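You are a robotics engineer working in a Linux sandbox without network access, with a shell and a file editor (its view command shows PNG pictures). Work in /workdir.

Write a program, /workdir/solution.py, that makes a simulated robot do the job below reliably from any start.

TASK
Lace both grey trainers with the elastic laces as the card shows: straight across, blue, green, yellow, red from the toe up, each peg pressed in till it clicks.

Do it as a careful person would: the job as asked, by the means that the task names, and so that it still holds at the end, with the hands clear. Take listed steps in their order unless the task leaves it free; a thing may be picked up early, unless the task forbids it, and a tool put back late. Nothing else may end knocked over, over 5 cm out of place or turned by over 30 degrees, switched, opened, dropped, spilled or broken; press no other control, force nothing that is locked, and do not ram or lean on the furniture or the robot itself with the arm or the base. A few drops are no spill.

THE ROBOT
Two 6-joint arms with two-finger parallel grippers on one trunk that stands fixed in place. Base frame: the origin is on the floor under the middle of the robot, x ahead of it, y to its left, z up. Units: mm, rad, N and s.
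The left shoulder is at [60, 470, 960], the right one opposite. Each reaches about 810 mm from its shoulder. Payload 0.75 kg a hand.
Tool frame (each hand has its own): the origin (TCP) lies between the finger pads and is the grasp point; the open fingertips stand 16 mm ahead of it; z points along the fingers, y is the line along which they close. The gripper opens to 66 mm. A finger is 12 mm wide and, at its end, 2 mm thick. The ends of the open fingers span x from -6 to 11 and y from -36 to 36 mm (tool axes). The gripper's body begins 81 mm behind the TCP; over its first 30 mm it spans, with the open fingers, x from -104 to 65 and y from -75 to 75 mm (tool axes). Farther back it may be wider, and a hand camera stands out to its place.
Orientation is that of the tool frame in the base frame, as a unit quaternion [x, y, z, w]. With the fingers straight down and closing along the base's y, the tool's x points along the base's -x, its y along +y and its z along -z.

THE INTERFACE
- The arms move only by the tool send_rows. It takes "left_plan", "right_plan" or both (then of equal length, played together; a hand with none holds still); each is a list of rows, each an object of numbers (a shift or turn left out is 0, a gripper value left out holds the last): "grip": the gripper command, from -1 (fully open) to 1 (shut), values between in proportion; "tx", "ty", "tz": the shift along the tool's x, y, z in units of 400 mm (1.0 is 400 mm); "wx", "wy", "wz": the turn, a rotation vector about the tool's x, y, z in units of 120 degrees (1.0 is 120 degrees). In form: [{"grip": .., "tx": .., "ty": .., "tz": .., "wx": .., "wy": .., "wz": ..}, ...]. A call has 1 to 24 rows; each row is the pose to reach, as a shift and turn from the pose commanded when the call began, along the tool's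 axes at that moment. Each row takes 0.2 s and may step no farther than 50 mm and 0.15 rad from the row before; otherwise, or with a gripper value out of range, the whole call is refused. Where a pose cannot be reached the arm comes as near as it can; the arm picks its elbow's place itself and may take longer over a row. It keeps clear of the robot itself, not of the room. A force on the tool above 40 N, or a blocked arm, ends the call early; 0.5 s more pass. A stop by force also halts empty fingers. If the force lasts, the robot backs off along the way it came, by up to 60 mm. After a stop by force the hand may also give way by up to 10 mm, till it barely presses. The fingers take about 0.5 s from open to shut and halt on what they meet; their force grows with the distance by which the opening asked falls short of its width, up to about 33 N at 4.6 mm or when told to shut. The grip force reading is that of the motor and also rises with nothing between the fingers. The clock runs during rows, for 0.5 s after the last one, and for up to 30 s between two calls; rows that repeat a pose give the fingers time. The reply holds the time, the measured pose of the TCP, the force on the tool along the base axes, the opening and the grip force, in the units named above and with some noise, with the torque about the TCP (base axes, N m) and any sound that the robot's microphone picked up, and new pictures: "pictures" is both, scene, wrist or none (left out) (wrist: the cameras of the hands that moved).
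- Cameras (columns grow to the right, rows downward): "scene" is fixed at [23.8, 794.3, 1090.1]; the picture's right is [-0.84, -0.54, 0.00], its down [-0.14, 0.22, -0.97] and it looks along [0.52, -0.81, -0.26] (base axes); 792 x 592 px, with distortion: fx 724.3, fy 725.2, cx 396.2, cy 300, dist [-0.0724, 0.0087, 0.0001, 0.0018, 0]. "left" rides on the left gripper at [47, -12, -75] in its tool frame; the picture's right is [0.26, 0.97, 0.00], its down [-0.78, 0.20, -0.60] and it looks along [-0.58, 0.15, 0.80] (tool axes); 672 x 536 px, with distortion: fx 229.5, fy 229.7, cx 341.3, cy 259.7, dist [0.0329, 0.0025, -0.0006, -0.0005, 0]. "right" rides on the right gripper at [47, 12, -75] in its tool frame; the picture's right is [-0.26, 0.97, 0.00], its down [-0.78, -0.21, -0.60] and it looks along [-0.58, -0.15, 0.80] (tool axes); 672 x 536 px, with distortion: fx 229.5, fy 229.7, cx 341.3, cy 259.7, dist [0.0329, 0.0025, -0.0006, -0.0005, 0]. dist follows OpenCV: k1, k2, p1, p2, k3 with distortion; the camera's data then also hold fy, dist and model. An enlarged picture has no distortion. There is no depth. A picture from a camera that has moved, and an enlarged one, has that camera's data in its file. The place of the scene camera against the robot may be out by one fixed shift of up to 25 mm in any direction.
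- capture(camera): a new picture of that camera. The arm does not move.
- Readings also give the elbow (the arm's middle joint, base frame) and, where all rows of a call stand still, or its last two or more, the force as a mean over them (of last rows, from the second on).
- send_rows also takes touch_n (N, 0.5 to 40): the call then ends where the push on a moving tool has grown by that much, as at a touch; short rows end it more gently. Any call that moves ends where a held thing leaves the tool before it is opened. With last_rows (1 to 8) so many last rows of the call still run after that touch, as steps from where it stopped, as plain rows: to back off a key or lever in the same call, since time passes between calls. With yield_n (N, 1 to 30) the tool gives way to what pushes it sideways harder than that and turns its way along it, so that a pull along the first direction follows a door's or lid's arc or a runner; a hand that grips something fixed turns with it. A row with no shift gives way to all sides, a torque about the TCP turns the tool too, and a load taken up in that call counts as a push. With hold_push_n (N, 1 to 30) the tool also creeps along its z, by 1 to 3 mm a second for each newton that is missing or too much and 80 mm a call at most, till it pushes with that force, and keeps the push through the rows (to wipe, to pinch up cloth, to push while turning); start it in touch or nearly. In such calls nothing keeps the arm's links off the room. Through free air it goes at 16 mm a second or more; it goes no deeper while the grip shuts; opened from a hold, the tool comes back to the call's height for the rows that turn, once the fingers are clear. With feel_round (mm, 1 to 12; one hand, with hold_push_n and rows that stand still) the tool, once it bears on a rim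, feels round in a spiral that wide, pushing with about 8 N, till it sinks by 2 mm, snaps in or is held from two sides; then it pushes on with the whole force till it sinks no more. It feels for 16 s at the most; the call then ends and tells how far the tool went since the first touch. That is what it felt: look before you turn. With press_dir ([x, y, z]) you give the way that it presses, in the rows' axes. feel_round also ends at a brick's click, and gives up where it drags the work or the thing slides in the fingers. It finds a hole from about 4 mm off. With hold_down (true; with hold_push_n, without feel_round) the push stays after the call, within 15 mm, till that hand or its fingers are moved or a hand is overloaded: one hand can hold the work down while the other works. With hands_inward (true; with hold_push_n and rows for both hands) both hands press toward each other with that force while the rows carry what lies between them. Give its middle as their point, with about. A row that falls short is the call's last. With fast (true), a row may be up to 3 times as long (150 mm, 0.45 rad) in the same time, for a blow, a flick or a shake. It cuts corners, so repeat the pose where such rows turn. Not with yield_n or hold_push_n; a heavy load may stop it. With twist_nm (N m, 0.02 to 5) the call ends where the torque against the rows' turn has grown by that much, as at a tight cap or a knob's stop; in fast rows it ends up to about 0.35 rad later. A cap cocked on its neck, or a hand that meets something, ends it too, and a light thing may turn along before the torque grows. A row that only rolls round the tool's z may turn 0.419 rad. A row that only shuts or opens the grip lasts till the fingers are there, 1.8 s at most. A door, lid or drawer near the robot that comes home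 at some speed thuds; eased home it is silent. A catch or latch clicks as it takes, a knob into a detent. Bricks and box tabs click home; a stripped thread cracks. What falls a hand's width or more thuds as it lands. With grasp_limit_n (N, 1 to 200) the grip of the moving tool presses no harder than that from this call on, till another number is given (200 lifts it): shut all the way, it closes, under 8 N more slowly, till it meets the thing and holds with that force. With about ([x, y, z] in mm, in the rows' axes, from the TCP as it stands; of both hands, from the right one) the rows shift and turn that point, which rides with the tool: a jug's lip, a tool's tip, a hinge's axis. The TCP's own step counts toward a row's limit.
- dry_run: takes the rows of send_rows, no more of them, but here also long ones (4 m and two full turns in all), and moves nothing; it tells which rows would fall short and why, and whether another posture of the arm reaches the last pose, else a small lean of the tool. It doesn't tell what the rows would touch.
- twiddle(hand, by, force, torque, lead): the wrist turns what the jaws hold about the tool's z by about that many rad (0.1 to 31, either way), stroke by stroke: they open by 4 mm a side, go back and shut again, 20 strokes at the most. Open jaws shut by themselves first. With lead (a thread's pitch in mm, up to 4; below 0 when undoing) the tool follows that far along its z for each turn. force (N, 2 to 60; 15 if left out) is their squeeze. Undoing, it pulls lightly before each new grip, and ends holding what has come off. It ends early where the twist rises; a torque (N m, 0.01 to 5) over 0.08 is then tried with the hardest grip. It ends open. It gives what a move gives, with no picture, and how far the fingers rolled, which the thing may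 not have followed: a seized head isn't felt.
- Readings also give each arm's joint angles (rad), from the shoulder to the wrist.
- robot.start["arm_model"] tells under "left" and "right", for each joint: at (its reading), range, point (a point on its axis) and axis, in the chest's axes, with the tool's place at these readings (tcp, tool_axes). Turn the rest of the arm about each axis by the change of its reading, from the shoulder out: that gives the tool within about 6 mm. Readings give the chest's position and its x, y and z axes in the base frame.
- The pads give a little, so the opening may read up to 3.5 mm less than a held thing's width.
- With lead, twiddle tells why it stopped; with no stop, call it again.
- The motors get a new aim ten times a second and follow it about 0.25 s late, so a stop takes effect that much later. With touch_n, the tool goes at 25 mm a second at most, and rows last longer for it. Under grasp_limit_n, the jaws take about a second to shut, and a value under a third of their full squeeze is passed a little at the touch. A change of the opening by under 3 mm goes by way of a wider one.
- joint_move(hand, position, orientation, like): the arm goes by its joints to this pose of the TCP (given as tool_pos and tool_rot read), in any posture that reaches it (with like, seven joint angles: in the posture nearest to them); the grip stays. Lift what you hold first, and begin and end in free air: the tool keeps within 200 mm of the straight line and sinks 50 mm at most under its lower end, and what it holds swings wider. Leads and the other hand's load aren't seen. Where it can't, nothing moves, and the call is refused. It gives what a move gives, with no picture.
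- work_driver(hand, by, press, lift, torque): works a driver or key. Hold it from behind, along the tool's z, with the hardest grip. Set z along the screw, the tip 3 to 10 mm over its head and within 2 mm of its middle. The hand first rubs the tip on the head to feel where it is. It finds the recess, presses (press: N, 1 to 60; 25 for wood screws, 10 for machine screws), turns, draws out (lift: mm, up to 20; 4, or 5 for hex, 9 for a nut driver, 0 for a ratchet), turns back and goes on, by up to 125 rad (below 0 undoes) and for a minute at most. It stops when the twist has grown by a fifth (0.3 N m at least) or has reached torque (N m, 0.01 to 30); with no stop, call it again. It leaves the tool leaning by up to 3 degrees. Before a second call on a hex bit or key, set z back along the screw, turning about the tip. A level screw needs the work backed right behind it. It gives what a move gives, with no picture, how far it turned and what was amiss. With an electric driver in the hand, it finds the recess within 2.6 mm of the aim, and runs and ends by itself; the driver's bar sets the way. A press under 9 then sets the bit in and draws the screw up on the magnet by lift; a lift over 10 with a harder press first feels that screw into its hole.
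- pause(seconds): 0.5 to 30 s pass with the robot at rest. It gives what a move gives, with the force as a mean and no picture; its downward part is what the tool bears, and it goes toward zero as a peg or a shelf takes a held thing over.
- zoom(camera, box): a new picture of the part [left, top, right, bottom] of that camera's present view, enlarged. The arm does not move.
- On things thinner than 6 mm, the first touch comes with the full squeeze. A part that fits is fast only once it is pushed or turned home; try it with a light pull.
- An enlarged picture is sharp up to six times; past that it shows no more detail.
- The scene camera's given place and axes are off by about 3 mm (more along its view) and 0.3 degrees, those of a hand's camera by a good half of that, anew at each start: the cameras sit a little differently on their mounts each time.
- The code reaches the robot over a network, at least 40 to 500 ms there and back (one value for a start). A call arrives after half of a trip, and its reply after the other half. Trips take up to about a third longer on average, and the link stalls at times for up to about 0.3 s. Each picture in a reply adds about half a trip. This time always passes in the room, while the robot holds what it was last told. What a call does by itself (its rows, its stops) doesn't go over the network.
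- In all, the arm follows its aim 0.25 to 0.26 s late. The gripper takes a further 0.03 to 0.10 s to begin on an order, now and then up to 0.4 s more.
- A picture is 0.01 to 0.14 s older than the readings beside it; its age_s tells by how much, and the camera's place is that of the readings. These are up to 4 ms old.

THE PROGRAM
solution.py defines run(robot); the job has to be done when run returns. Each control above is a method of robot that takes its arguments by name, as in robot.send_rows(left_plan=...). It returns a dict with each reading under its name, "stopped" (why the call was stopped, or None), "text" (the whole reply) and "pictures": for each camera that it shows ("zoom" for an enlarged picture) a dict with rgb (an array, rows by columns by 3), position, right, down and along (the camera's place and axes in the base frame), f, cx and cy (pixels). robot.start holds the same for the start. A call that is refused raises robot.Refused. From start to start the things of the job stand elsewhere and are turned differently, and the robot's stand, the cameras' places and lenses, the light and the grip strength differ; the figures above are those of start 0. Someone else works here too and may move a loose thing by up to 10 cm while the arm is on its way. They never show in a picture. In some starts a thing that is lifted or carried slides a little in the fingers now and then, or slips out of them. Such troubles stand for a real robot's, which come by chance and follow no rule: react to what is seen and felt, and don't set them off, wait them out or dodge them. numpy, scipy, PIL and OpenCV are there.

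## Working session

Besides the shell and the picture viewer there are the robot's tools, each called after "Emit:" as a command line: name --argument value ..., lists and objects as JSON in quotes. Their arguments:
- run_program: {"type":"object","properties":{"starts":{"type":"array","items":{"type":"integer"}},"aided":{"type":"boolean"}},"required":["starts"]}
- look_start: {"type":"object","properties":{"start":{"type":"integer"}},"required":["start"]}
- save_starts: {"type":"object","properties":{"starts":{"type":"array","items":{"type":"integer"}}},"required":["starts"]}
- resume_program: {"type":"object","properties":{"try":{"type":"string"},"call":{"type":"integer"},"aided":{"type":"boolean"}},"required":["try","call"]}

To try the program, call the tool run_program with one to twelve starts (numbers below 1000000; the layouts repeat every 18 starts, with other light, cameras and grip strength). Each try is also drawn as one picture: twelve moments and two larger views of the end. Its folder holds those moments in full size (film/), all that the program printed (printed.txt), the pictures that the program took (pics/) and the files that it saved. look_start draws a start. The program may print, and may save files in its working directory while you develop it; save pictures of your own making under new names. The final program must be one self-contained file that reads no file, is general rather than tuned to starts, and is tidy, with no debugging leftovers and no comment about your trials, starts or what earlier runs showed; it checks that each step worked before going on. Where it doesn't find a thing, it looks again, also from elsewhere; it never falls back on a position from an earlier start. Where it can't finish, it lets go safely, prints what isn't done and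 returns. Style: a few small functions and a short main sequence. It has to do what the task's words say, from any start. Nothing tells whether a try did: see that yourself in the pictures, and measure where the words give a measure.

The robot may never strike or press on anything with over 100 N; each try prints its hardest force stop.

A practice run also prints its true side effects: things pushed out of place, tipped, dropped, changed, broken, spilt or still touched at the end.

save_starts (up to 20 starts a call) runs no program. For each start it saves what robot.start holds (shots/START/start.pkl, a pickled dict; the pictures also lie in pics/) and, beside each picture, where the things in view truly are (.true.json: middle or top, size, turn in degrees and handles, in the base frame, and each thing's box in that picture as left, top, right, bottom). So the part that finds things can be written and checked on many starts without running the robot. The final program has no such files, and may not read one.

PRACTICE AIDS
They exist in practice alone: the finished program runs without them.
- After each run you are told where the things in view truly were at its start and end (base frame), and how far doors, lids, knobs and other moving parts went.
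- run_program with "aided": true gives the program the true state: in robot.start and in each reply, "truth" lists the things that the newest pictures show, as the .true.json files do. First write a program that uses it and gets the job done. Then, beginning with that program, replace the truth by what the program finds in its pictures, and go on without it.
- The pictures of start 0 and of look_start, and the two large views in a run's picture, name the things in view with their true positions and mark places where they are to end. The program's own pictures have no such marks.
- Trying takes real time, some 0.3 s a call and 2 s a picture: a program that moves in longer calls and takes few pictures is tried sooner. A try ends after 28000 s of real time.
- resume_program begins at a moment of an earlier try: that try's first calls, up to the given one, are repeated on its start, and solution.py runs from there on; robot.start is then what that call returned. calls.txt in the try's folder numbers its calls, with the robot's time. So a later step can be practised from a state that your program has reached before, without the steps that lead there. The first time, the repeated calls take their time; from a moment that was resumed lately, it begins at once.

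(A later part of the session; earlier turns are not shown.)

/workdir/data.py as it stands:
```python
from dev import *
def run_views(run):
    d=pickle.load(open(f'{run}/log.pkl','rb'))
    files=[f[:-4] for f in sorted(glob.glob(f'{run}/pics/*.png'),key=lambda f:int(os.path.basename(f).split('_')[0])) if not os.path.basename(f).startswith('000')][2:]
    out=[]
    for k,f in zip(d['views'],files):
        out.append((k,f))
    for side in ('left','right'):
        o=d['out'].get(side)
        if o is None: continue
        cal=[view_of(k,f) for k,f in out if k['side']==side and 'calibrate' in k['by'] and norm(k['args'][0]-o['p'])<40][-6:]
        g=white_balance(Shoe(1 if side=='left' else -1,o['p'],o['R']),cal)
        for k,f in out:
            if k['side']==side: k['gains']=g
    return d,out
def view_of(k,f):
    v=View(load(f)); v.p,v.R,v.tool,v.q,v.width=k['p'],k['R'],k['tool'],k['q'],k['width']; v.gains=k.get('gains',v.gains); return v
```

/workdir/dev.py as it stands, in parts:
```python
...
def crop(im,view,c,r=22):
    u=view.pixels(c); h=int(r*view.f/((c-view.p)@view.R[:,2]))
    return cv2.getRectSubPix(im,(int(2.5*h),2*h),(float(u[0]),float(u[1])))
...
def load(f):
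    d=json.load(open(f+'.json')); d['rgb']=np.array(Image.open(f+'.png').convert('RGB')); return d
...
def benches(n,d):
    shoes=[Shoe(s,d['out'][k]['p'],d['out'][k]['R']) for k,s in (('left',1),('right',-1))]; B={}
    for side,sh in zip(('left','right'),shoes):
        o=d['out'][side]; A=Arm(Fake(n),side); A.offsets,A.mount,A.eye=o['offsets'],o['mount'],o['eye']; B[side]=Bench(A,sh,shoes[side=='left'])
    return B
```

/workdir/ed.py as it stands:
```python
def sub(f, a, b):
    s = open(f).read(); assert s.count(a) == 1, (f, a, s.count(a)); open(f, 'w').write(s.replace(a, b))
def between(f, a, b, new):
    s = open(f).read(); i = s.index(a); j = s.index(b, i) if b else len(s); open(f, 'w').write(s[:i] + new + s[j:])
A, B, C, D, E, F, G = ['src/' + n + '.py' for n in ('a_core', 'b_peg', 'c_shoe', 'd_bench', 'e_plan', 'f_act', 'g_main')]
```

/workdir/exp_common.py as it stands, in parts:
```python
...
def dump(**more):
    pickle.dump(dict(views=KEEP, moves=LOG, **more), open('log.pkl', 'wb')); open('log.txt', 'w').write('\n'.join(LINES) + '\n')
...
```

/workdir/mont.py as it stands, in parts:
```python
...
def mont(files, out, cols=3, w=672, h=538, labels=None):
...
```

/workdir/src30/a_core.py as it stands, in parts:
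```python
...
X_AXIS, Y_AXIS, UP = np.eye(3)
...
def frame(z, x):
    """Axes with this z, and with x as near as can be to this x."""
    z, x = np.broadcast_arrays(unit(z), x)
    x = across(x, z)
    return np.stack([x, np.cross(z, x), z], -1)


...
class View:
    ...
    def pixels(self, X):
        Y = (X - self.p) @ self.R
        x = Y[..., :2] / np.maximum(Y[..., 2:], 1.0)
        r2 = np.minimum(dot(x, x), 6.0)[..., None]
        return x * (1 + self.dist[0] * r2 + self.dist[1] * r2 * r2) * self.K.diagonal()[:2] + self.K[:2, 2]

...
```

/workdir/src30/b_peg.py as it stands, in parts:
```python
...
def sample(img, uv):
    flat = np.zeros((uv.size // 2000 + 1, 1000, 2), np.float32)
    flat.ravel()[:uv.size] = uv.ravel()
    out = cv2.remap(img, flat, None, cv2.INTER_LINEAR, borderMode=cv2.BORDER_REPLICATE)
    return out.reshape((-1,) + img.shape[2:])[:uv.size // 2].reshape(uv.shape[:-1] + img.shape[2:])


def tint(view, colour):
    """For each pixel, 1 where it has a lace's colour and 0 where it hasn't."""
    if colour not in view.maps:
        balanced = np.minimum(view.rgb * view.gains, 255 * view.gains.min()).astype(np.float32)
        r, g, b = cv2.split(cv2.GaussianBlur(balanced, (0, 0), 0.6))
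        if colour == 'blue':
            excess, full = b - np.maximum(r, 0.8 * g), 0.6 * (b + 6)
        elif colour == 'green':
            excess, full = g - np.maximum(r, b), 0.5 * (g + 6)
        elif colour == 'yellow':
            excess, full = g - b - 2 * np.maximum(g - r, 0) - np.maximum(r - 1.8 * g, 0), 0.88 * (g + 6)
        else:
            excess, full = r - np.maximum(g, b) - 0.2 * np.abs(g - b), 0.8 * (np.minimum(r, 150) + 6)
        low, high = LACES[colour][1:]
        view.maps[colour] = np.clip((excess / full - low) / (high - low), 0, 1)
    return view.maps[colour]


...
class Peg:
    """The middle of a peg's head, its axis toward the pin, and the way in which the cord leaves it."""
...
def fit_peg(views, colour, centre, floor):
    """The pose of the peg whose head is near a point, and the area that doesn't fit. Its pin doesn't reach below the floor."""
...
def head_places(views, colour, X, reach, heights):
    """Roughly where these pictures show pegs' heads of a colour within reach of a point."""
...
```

View /workdir/v/a.png

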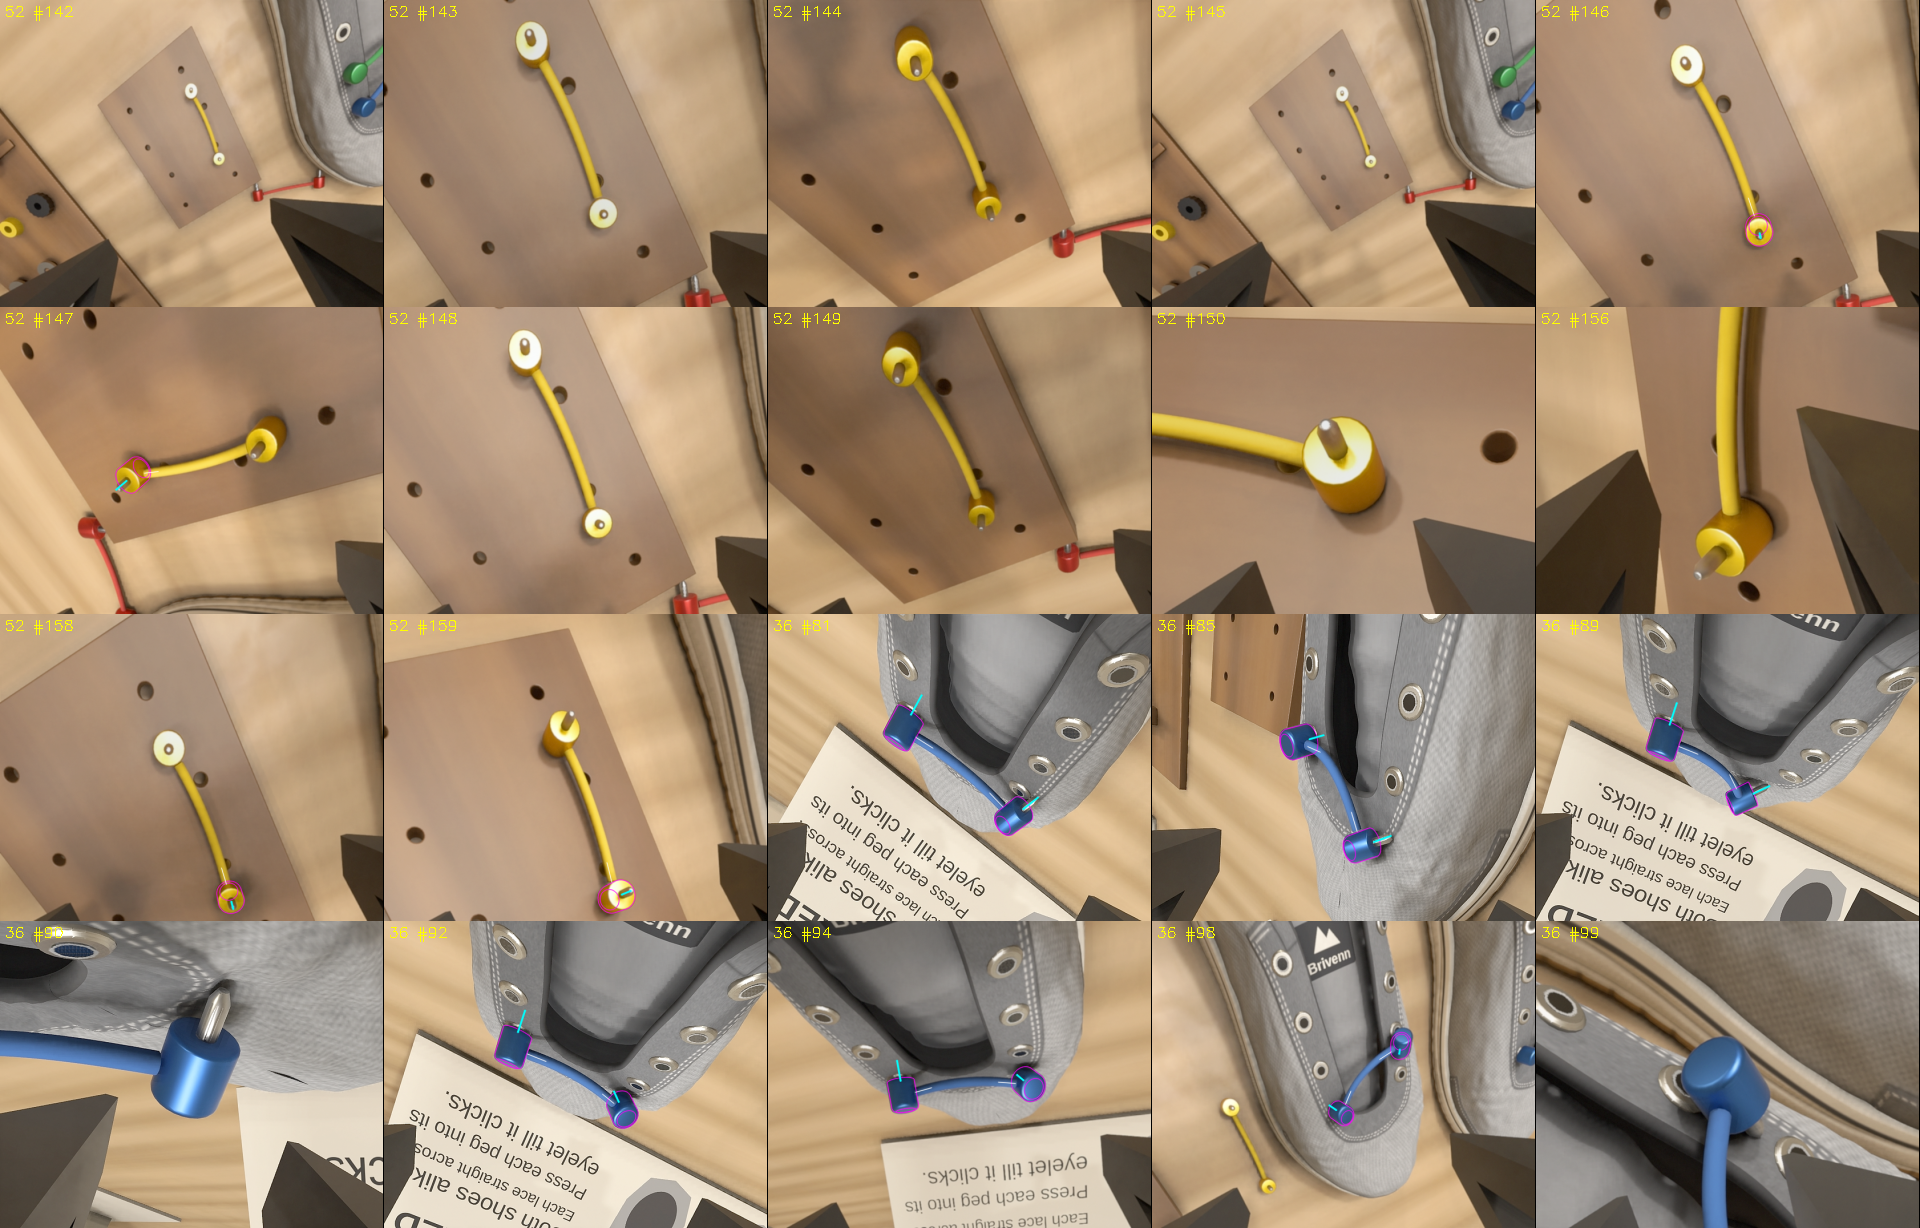

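```bash
cd /workdir && cat > t73.py <<'E'
from data import *
d,vs=run_views('runs/030_start52'); ims=[]
c=Peg(*vs[146][0]['pegs'][0]).centre
for i in (143,144,147,148,150,156):
    v=view_of(*vs[i-1]); 
    t=cv2.cvtColor((255*tint(v,'yellow')).astype(np.uint8),cv2.COLOR_GRAY2RGB)
    X=c if i<156 else vs[155][0]['args'][0]
    ims+= [crop(v.rgb,v,X,14),crop(t,v,X,14)]
    F=frame(UP,v.p-X)
    print(i,v.gains,[sample(v.rgb,v.pixels(X+np.array([p])@F.T))[0].tolist() for p in ([3.5,0,6],[-3.5,2,6],[0,4,6],[5.7,0,3],[5.7,0,0],[5.7,0,-3],[15,8,-6])])
mont(ims,'v/a.png',6,320,256,['']*len(ims))
E
python3 t73.py
```

```text
143 [0.95 1.   1.04] [[214, 215, 193], [213, 215, 150], [213, 212, 118], [121, 93, 45], [111, 82, 35], [104, 74, 29], [135, 105, 82]]
144 [0.95 1.   1.04] [[213, 164, 9], [147, 108, 17], [171, 129, 2], [135, 81, 0], [182, 141, 21], [201, 156, 23], [122, 85, 56]]
147 [0.95 1.   1.04] [[216, 166, 5], [163, 122, 22], [186, 141, 3], [151, 89, 2], [130, 71, 1], [104, 56, 1], [156, 106, 67]]
148 [0.95 1.   1.04] [[248, 250, 236], [248, 228, 86], [250, 238, 105], [128, 85, 25], [126, 76, 14], [117, 71, 17], [158, 124, 97]]
150 [0.95 1.   1.04] [[223, 223, 138], [220, 207, 88], [223, 225, 142], [117, 63, 0], [102, 52, 0], [87, 43, 0], [60, 51, 42]]
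156 [0.95 1.   1.04] [[197, 151, 20], [123, 86, 57], [122, 85, 57], [70, 49, 35], [47, 27, 7], [86, 57, 33], [129, 91, 63]]
```

View /workdir/v/a.png

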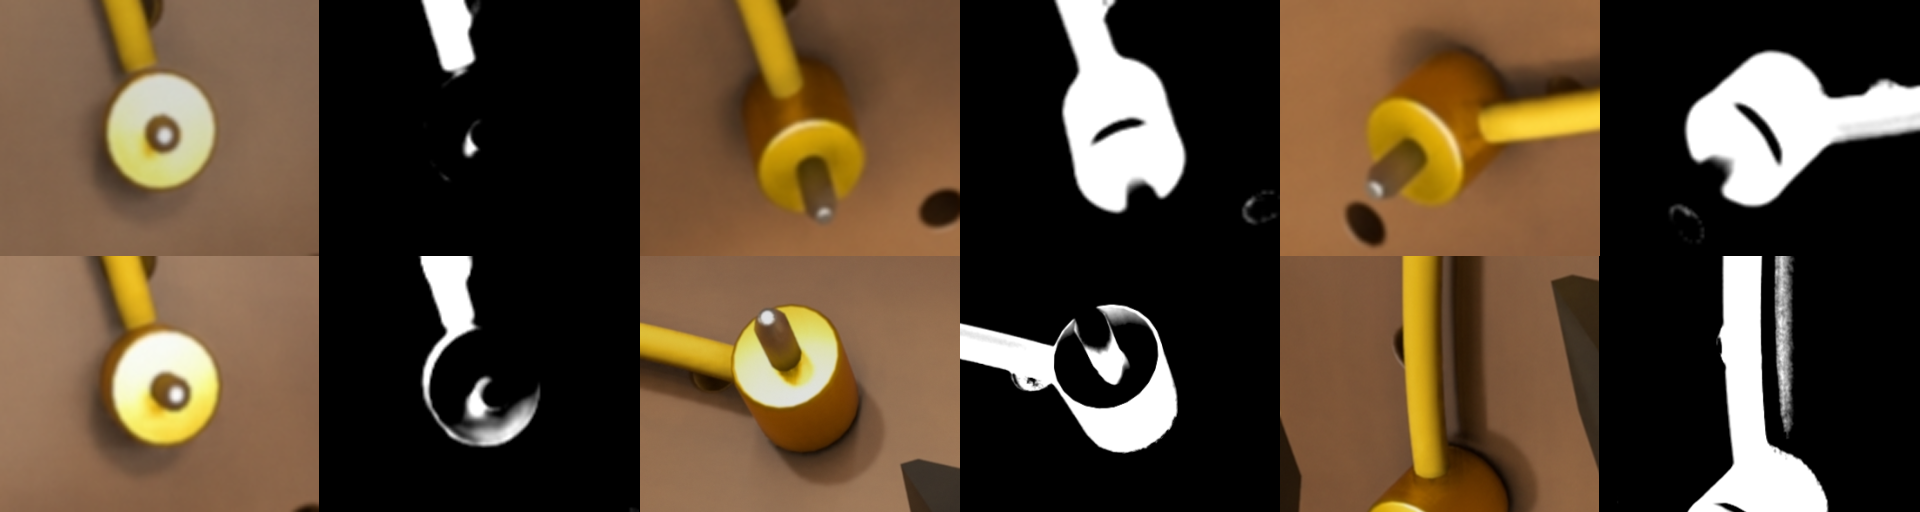

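```bash
cd /workdir && cat > p6.py <<'E'
from ed import *
sub(B, "def tint(view, colour):", '''def yellow_glare(rgb):
    """The small patches of a picture that are yellow, but so bright that red and green are both at their limit."""
    r, g, b = cv2.split(cv2.GaussianBlur(rgb.astype(np.float32), (0, 0), 1.0))
    bright = (g > max(0.88 * g.max(), 170)) & (g - b > 8) & (r - g < 0.2 * (g - b))
    _, labels, stats, _ = cv2.connectedComponentsWithStats(bright.astype(np.uint8))
    return (stats[:, 4] < 0.05 * g.size)[labels]


def tint(view, colour):''')
sub(B, "np.maximum(r - 1.8 * g, 0), 0.88 * (g + 6)\n", "np.maximum(r - 1.8 * g, 0), 0.88 * (g + 6)\n            excess = np.where(yellow_glare(view.rgb), full, excess)\n")
E
python3 p6.py; cat > t74.py <<'E'
from data import *
yg=yellow_glare; ims=[]; lab=[]
for run in sorted(glob.glob(f'runs/{sys.argv[1]}_start*')):
    d,vs=run_views(run); n=int(run.split('start')[1]); Bs=benches(n,d)
    for l in open(run+'/log.txt'):
        w=l.split()
        if len(w)>3 and w[2]=='see' and w[3]=='yellow':
            i=int(w[1][1:]); k=vs[i-1][0]
            if 'pegs' not in k or 'pegs' not in vs[i-2][0]: continue
            res=[]; X=k['args'][0]
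            m=[yg(view_of(*vs[j]).rgb).sum() for j in (i-2,i-1)]
            if max(m)<500: continue
            for on in (0,1):
                globals()['yellow_glare']=yg if on else (lambda rgb: False)
                V=[view_of(*vs[j]) for j in (i-2,i-1)]
                P=head_places(V,'yellow',X,64,(740,855)); P=[fit_peg(V,'yellow',p,740)[0].centre for p in P]
                res.append(sorted(round(fit_peg(V,'yellow',p,740)[1]) for p in P))
            print(n,i,m,res,flush=True)
            v=V[np.argmax(m)]; im=v.rgb.copy(); im[yg(v.rgb)]=(255,0,255); ims.append(im); lab.append(f'{n} {i}')
pickle.dump((ims,lab),open(f'v/t74_{sys.argv[1]}.pkl','wb'))
E
(python3 t74.py 029 > v/o1.txt & python3 t74.py 030 > v/o2.txt; wait); cat v/o1.txt v/o2.txt | sed 's/np.int64//g'; python3 - <<'E'
import pickle,os
os.chdir('/workdir'); from mont import mont
a=pickle.load(open('v/t74_029.pkl','rb')); b=pickle.load(open('v/t74_030.pkl','rb'))
ims,lab=a[0]+b[0],a[1]+b[1]; s=max(1,len(ims)//40+1)
mont(ims[::s],'v/a.png',8,240,192,lab[::s])
E
```

```text
18 125 [(1014), (474)] [[8, 9], [8, 9]]
18 131 [(48), (2226)] [[8, 21], [8, 21]]
18 135 [(177), (1647)] [[16, 17], [16, 17]]
18 137 [(117), (3683)] [[12, 16], [12, 16]]
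18 139 [(2017), (11)] [[16, 18], [16, 18]]
18 141 [(2512), (21)] [[12, 17], [12, 17]]
18 145 [(638), (92)] [[8, 35], [8, 35]]
18 151 [(571), (952)] [[7, 7], [7, 7]]
18 157 [(36), (1109)] [[15, 22], [15, 22]]
18 159 [(58), (3609)] [[14, 22], [14, 22]]
18 184 [(62), (1660)] [[14, 15], [14, 15]]
18 188 [(1657), (93)] [[9, 12], [9, 12]]
18 230 [(138), (780)] [[18, 22, 143], [18, 22, 143]]
21 106 [(1143), (110)] [[8, 9], [8, 9]]
21 110 [(578), (626)] [[10, 13, 33], [10, 13, 33]]
21 122 [(1149), (821)] [[12, 13], [12, 13]]
21 125 [(748), (495)] [[11], [11]]
21 127 [(1069), (503)] [[11, 13], [11, 13]]
21 152 [(17), (1884)] [[14, 16], [14, 16]]
21 154 [(37), (2036)] [[15, 20], [15, 20]]
21 234 [(23), (709)] [[13, 18], [13, 18]]
23 100 [(738), (52)] [[8, 9], [8, 9]]
23 104 [(1211), (157)] [[9, 10], [9, 10]]
23 110 [(9), (951)] [[13, 28], [13, 28]]
23 113 [(789), (430)] [[12, 22], [12, 22]]
23 119 [(1048), (0)] [[12, 13], [12, 13]]
23 125 [(23), (974)] [[10, 11], [10, 11]]
23 129 [(51), (737)] [[11, 18], [11, 18]]
23 169 [(44), (1076)] [[11, 20], [11, 20]]
24 176 [(912), (74)] [[9, 32], [9, 32]]
24 182 [(30), (563)] [[9, 19], [9, 19]]
24 189 [(0), (554)] [[32, 37], [32, 37]]
26 87 [(936), (854)] [[9, 23], [9, 23]]
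26 93 [(658), (613)] [[15, 15], [15, 15]]
26 97 [(90), (1390)] [[12, 14], [12, 14]]
26 99 [(797), (390)] [[9, 9], [9, 9]]
26 103 [(952), (104)] [[9, 11], [9, 11]]
26 109 [(82), (549)] [[10, 18], [10, 18]]
26 113 [(90), (1121)] [[11, 15, 16], [11, 15, 16]]
27 98 [(547), (0)] [[9, 9], [9, 9]]
27 102 [(837), (290)] [[7, 8], [7, 8]]
27 114 [(664), (550)] [[11], [11]]
27 116 [(1186), (429)] [[10, 10], [10, 10]]
27 120 [(1272), (703)] [[9, 9], [9, 9]]
27 222 [(163), (1766)] [[13, 16], [13, 16]]
28 91 [(1063), (1466)] [[8, 11], [8, 11]]
28 97 [(104), (660)] [[11, 16], [11, 16]]
28 101 [(192), (3334)] [[13, 14], [13, 14]]
28 103 [(1039), (69)] [[7, 8], [7, 8]]
28 162 [(271), (2651)] [[9, 12], [9, 12]]
28 164 [(143), (2174)] [[13, 15], [13, 15]]
30 134 [(948), (749)] [[17, 58], [17, 58]]
30 136 [(603), (841)] [[13, 59], [13, 59]]
30 140 [(1132), (1189)] [[10, 17], [10, 17]]
30 145 [(803), (94)] [[8, 8], [8, 8]]
30 151 [(399), (798)] [[16, 17], [16, 17]]
30 155 [(1693), (70)] [[12, 15], [12, 15]]
30 157 [(1253), (111)] [[8, 13], [8, 13]]
30 163 [(93), (1779)] [[13, 17], [13, 17]]
30 229 [(561), (125)] [[11, 17], [11, 17]]
30 231 [(433), (525)] [[11, 19], [11, 19]]
32 86 [(889), (359)] [[8, 11], [8, 11]]
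32 90 [(989), (245)] [[9, 10], [9, 10]]
32 100 [(37), (1362)] [[11, 13], [11, 13]]
32 102 [(698), (521)] [[9, 10], [9, 10]]
33 88 [(1171), (115)] [[7, 8], [7, 8]]
33 93 [(737), (107)] [[8, 9], [8, 9]]
33 103 [(134), (1893)] [[15, 16], [15, 16]]
33 105 [(118), (1909)] [[19, 22], [19, 22]]
33 107 [(1224), (91)] [[10, 11], [10, 11]]
33 117 [(140), (1466)] [[13, 14], [13, 14]]
33 151 [(119), (2388)] [[14, 16], [14, 16]]
33 153 [(137), (2839)] [[13, 15], [13, 15]]
34 208 [(923), (1052)] [[7, 11], [7, 11]]
34 214 [(199), (1952)] [[14, 15], [14, 15]]
34 218 [(330), (2133)] [[9, 12], [9, 12]]
34 220 [(563), (826)] [[14], [14]]
34 223 [(2388), (2552)] [[14, 18], [14, 18]]
34 225 [(2205), (3390)] [[16, 17], [16, 17]]
34 229 [(1279), (3208)] [[7, 8], [7, 8]]
34 235 [(150), (3743)] [[10, 11], [10, 11]]
34 239 [(1422), (71)] [[10, 12], [10, 12]]
35 99 [(1035), (28)] [[7, 8], [7, 8]]
35 395 [(7), (1863)] [[14, 18], [14, 18]]
35 397 [(60), (1431)] [[22, 29], [22, 29]]
35 399 [(91), (1375)] [[14, 15], [14, 15]]
36 158 [(1107), (1199)] [[7, 8], [7, 8]]
36 167 [(1260), (76)] [[9, 9, 20], [9, 9, 20]]
36 173 [(17), (681)] [[8, 21], [8, 21]]
36 177 [(146), (1969)] [[11, 13], [11, 13]]
36 182 [(1786), (0)] [[21, 26], [21, 26]]
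36 184 [(2182), (0)] [[17, 21], [17, 21]]
36 188 [(533), (0)] [[14, 21], [14, 21]]
36 193 [(1055), (17)] [[11, 12], [11, 12]]
39 120 [(888), (655)] [[9, 10], [9, 10]]
39 130 [(1093), (14)] [[12, 13], [12, 13]]
39 140 [(117), (3215)] [[15], [15]]
39 142 [(237), (5093)] [[14, 17], [14, 17]]
39 145 [(1151), (636)] [[9, 10], [9, 10]]
39 151 [(1210), (165)] [[10, 17], [10, 17]]
41 127 [(1128), (140)] [[7, 8], [7, 8]]
41 133 [(1108), (5)] [[8, 9], [8, 9]]
41 138 [(770), (1001)] [[9, 10], [9, 10]]
41 151 [(857), (617)] [[8, 20], [8, 20]]
41 218 [(107), (2996)] [[11, 12], [11, 12]]
41 222 [(98), (1230)] [[15, 17], [15, 17]]
42 120 [(968), (233)] [[8, 10], [8, 10]]
42 135 [(65), (556)] [[29], [29]]
42 138 [(70), (780)] [[34], [34]]
42 140 [(270), (544)] [[47], [47]]
42 157 [(29), (516)] [[21, 21], [21, 21]]
42 223 [(52), (816)] [[11, 12], [11, 12]]
44 142 [(920), (681)] [[9, 16], [9, 16]]
44 157 [(819), (939)] [[7, 10], [7, 10]]
44 164 [(1135), (62)] [[7, 8], [7, 8]]
44 170 [(106), (540)] [[9, 19], [9, 19]]
44 215 [(51), (1497)] [[11, 14], [11, 14]]
45 103 [(149), (535)] [[8, 12], [8, 12]]
45 108 [(1125), (1563)] [[9, 11], [9, 11]]
45 118 [(129), (2804)] [[15, 16], [15, 16]]
45 120 [(90), (3073)] [[14, 15], [14, 15]]
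45 123 [(1194), (1062)] [[10, 11], [10, 11]]
45 129 [(148), (3862)] [[12, 25], [12, 25]]
45 174 [(195), (3701)] [[15, 17], [15, 17]]
46 96 [(1011), (546)] [[8, 10], [8, 10]]
46 101 [(1117), (1165)] [[8, 9], [8, 9]]
46 107 [(80), (1543)] [[10, 15], [10, 15]]
46 114 [(914), (457)] [[8, 11], [8, 11]]
46 179 [(200), (1505)] [[14, 15], [14, 15]]
46 181 [(9), (1911)] [[14, 18], [14, 18]]
46 183 [(1), (1169)] [[15, 22], [15, 22]]
48 129 [(937), (1035)] [[11, 52], [11, 52]]
48 131 [(636), (785)] [[13, 54], [13, 54]]
48 140 [(752), (612)] [[8, 8], [8, 8]]
48 146 [(661), (92)] [[16, 17], [16, 17]]
48 150 [(204), (2640)] [[12, 13], [12, 13]]
48 152 [(154), (3261)] [[11], [11]]
48 157 [(1060), (62)] [[11, 12], [11, 12]]
48 164 [(1199), (85)] [[8, 8], [8, 8]]
50 113 [(946), (150)] [[9, 11], [9, 11]]
50 120 [(456), (634)] [[11, 12], [11, 12]]
50 135 [(1072), (548)] [[9, 9], [9, 9]]
50 142 [(854), (297)] [[8, 9], [8, 9]]
50 202 [(50), (938)] [[13, 14], [13, 14]]
50 204 [(108), (1823)] [[19, 23], [19, 23]]
50 206 [(46), (2044)] [[15, 15, 18], [15, 15, 18]]
51 111 [(822), (398)] [[15, 16], [15, 16]]
51 116 [(836), (1879)] [[11, 12], [11, 12]]
51 122 [(125), (1725)] [[12, 16], [12, 16]]
51 126 [(1351), (1729)] [[13, 14], [13, 14]]
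51 129 [(1255), (700)] [[10, 11], [10, 11]]
51 135 [(215), (2952)] [[17, 22], [17, 22]]
51 139 [(562), (14273)] [[12, 15], [12, 15]]
51 180 [(1967), (136)] [[10, 13], [10, 13]]
51 182 [(1921), (1218)] [[14, 16], [14, 16]]
52 122 [(1026), (707)] [[15, 16], [15, 16]]
52 126 [(912), (536)] [[9, 11], [9, 11]]
52 132 [(92), (561)] [[15, 21], [15, 21]]
52 144 [(2831), (435)] [[28, 30], [28, 30]]
52 147 [(2094), (1)] [[21, 28], [21, 28]]
52 149 [(2395), (590)] [[18, 27], [18, 27]]
52 153 [(1198), (0)] [[34, 35], [34, 35]]
52 155 [(2241), (492)] [[27, 35], [27, 35]]
52 159 [(1892), (1858)] [[21, 28], [21, 28]]
52 161 [(2356), (1418)] [[30, 30], [30, 30]]
52 166 [(1172), (590)] [[16, 16], [16, 16]]
52 231 [(26), (1846)] [[19, 38], [19, 38]]
53 112 [(761), (618)] [[11, 13], [11, 13]]
53 117 [(850), (524)] [[8, 10], [8, 10]]
53 127 [(18), (1468)] [[13, 15], [13, 15]]
53 133 [(622), (1116)] [[10, 13], [10, 13]]
53 139 [(80), (1878)] [[9, 18], [9, 18]]
53 143 [(155), (2590)] [[11, 17], [11, 17]]
53 145 [(116), (2973)] [[8, 12], [8, 12]]
53 203 [(76), (2327)] [[12, 15], [12, 15]]
```

View /workdir/v/a.png

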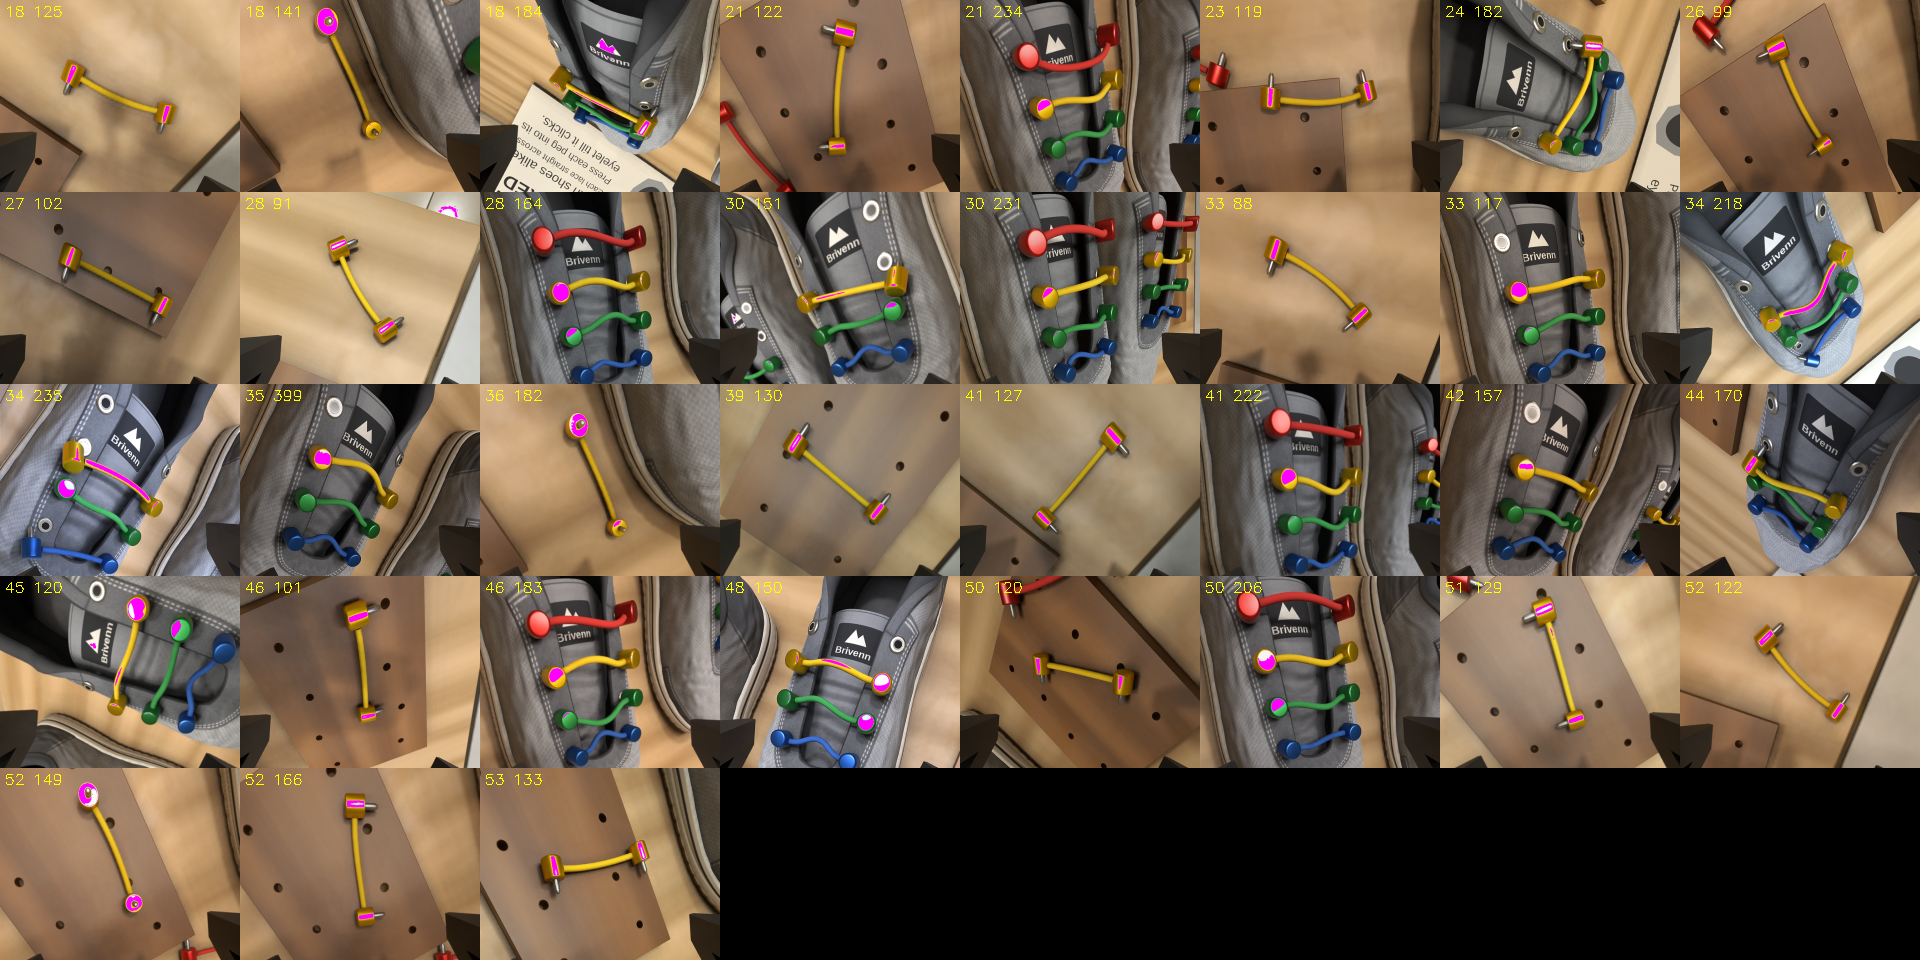

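```bash
cd /workdir && ls && wc -l src/*.py && cat mk.sh exp.py exp_common.py
```

```text
body3.pkl
body5.pkl
cam.py
data.py
dev.py
e1.py
e2.py
e3.py
e4.py
ed.py
ends.py
exp.py
exp22.py
exp25.py
exp_common.py
eye.py
held022.pkl
held_data.py
kin.py
lib0.py
mk.sh
mont.py
p1.py
p2.py
p3.py
p4.py
p5.py
p6.py
pics
plot.py
runs
sc.pkl
shots
show.py
show2.py
solution.py
src
src25
src28
src29
src30
src_old
st.py
start0
t1.py
t10.py
t11.py
t12.py
t13.py
t14.py
t15.py
t16.py
t17.py
t18.py
t19.py
t2.py
t20.py
t21.py
t22.py
t23.py
t24.py
t25.py
t26.py
t27.py
t28.py
t29.py
t3.py
t30.py
t31.py
t32.py
t33.py
t34.py
t35.py
t36.py
t37.py
t38.py
t39.py
t4.py
t40.py
t41.py
t42.py
t43.py
t44.py
t45.py
t46.py
t47.py
t48.py
t49.py
t5.py
t50.py
t51.py
t52.py
t53.py
t6.py
t60.py
t61.py
t62.py
t63.py
t64.py
t65.py
t66.py
t67.py
t68.py
t69.py
t7.py
t70.py
t71.py
t72.py
t73.py
t74.py
t8.py
t9.py
v
  315 src/a_core.py
  257 src/b_peg.py
  254 src/c_shoe.py
  246 src/d_bench.py
  156 src/e_plan.py
  236 src/f_act.py
   45 src/g_main.py
 1509 total
cat src/*.py exp_common.py exp.py > solution.py

OUT = {}
main = run
class TimeUp(Exception): pass
_lace_find = Bench.find_lace
def _capped(self, colour):
    if CLOCK[0] > 2700: raise TimeUp()
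    return _lace_find(self, colour)
Bench.find_lace = _capped
def run(robot):
    t0 = time.process_time(); LEVEL[0] = 0
    try: main(Watch(robot))
    except TimeUp: print('time cap')
    except Exception: say(traceback.format_exc()[-700:], level=0)
    finally: dump(out=OUT); print('cpu', round(time.process_time() - t0))

import pickle, time, sys, traceback
np.set_printoptions(suppress=True, linewidth=200, precision=1)
KEEP, LOG, LINES, CLOCK, LEVEL = [], [], [], [0.0], [1]
def say(*a, level=1):
    line = '%.0f #%d ' % (CLOCK[0], len(KEEP)) + ' '.join(str(x) for x in a)
    LINES.append(line)
    if level <= LEVEL[0]: print(line)
def stop_text(reply):
    keys = tuple(k + ':' for k in reply)
    return [l[:150] for l in reply['text'].split('\n') if not l.startswith(keys) or l.startswith('stopped') or 'measured one' in l or 'out of reach' in l]
def describe(bench, peg):
    q = peg.seen_from(bench.shoe.p, bench.shoe.R); s = [1, bench.arm.sign, 1]
    return '(%.0f %.0f %.0f|%.1f %.1f %.1f|%.1f %.1f %.1f)' % (*(q.centre * s), *(q.axis * s), *(q.cord * s))
def describe_grip(bench, peg, R):
    z = peg.axes().T @ R[:, 2]
    return 'roll %.0f slant %.0f flip %d lean %.0f' % (np.degrees(np.arctan2(z[1], z[0])), np.degrees(np.arccos(z[2])), R[:, 0] @ peg.axis > 0, np.degrees(angle(-R[:, 2], UP)))
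def keeping(f):
    def g(self, *a, **k):
        v = f(self, *a, **k)
        fr = sys._getframe(1); names = []
        while fr and len(names) < 3: names.append(fr.f_code.co_name); fr = fr.f_back
        KEEP.append(dict(by=names, side=self.side, p=v.p, R=v.R, tool=v.tool, q=v.q, armq=self.q, width=self.width, args=a, time=self.reply['time_s']))
        return v
    return g
Arm.zoom = keeping(Arm.zoom)
def noting(f):
    def g(self, reply):
        CLOCK[0] = max(CLOCK[0], reply['time_s']); return f(self, reply)
    return g
Arm.note = noting(Arm.note)
def dump(**more):
    pickle.dump(dict(views=KEEP, moves=LOG, **more), open('log.pkl', 'wb')); open('log.txt', 'w').write('\n'.join(LINES) + '\n')
def revive(robot, run, side):
    n = run.split('start')[1]; d = pickle.load(open(f'/workdir/runs/{run}/log.pkl', 'rb')); o = d['out'][side]
    robot.start.setdefault('arm_model', pickle.load(open(f'/workdir/shots/{int(n)}/start.pkl', 'rb'))['arm_model'])
    A = Arm(robot, side); A.offsets, A.mount = o['offsets'], o['mount']; A.note(A.reply)
    shoe = Shoe(A.sign, o['p'], o['R']); other = Shoe(-A.sign, o['p'] - [0, 170 * A.sign, 0], o['R'])
    A.grip = 1.0 if A.width < 13 else 1 - A.width / 33
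    return Bench(A, shoe, [shoe, other][::A.sign]), d
TRUTH = [None]
def versus(arm, colour, peg):
    t = [t for t in TRUTH[0] or [] if t['name'] == colour + ' lace peg' and norm(t['centre'] - peg.centre) < 12]
    if not t: return ''
    t = t[0]; return 'true %s tilt %d/%d' % (np.array(t['centre']) - peg.centre - 4 * peg.axis, t.get('tilt', 0), np.degrees(angle(-peg.axis, UP)))
class Watch:
    def __init__(s, robot): s.robot = robot
    def __getattr__(s, k): return getattr(s.robot, k)
    def zoom(s, **k):
        r = s.robot.zoom(**k); TRUTH[0] = r.get('truth'); return r
```

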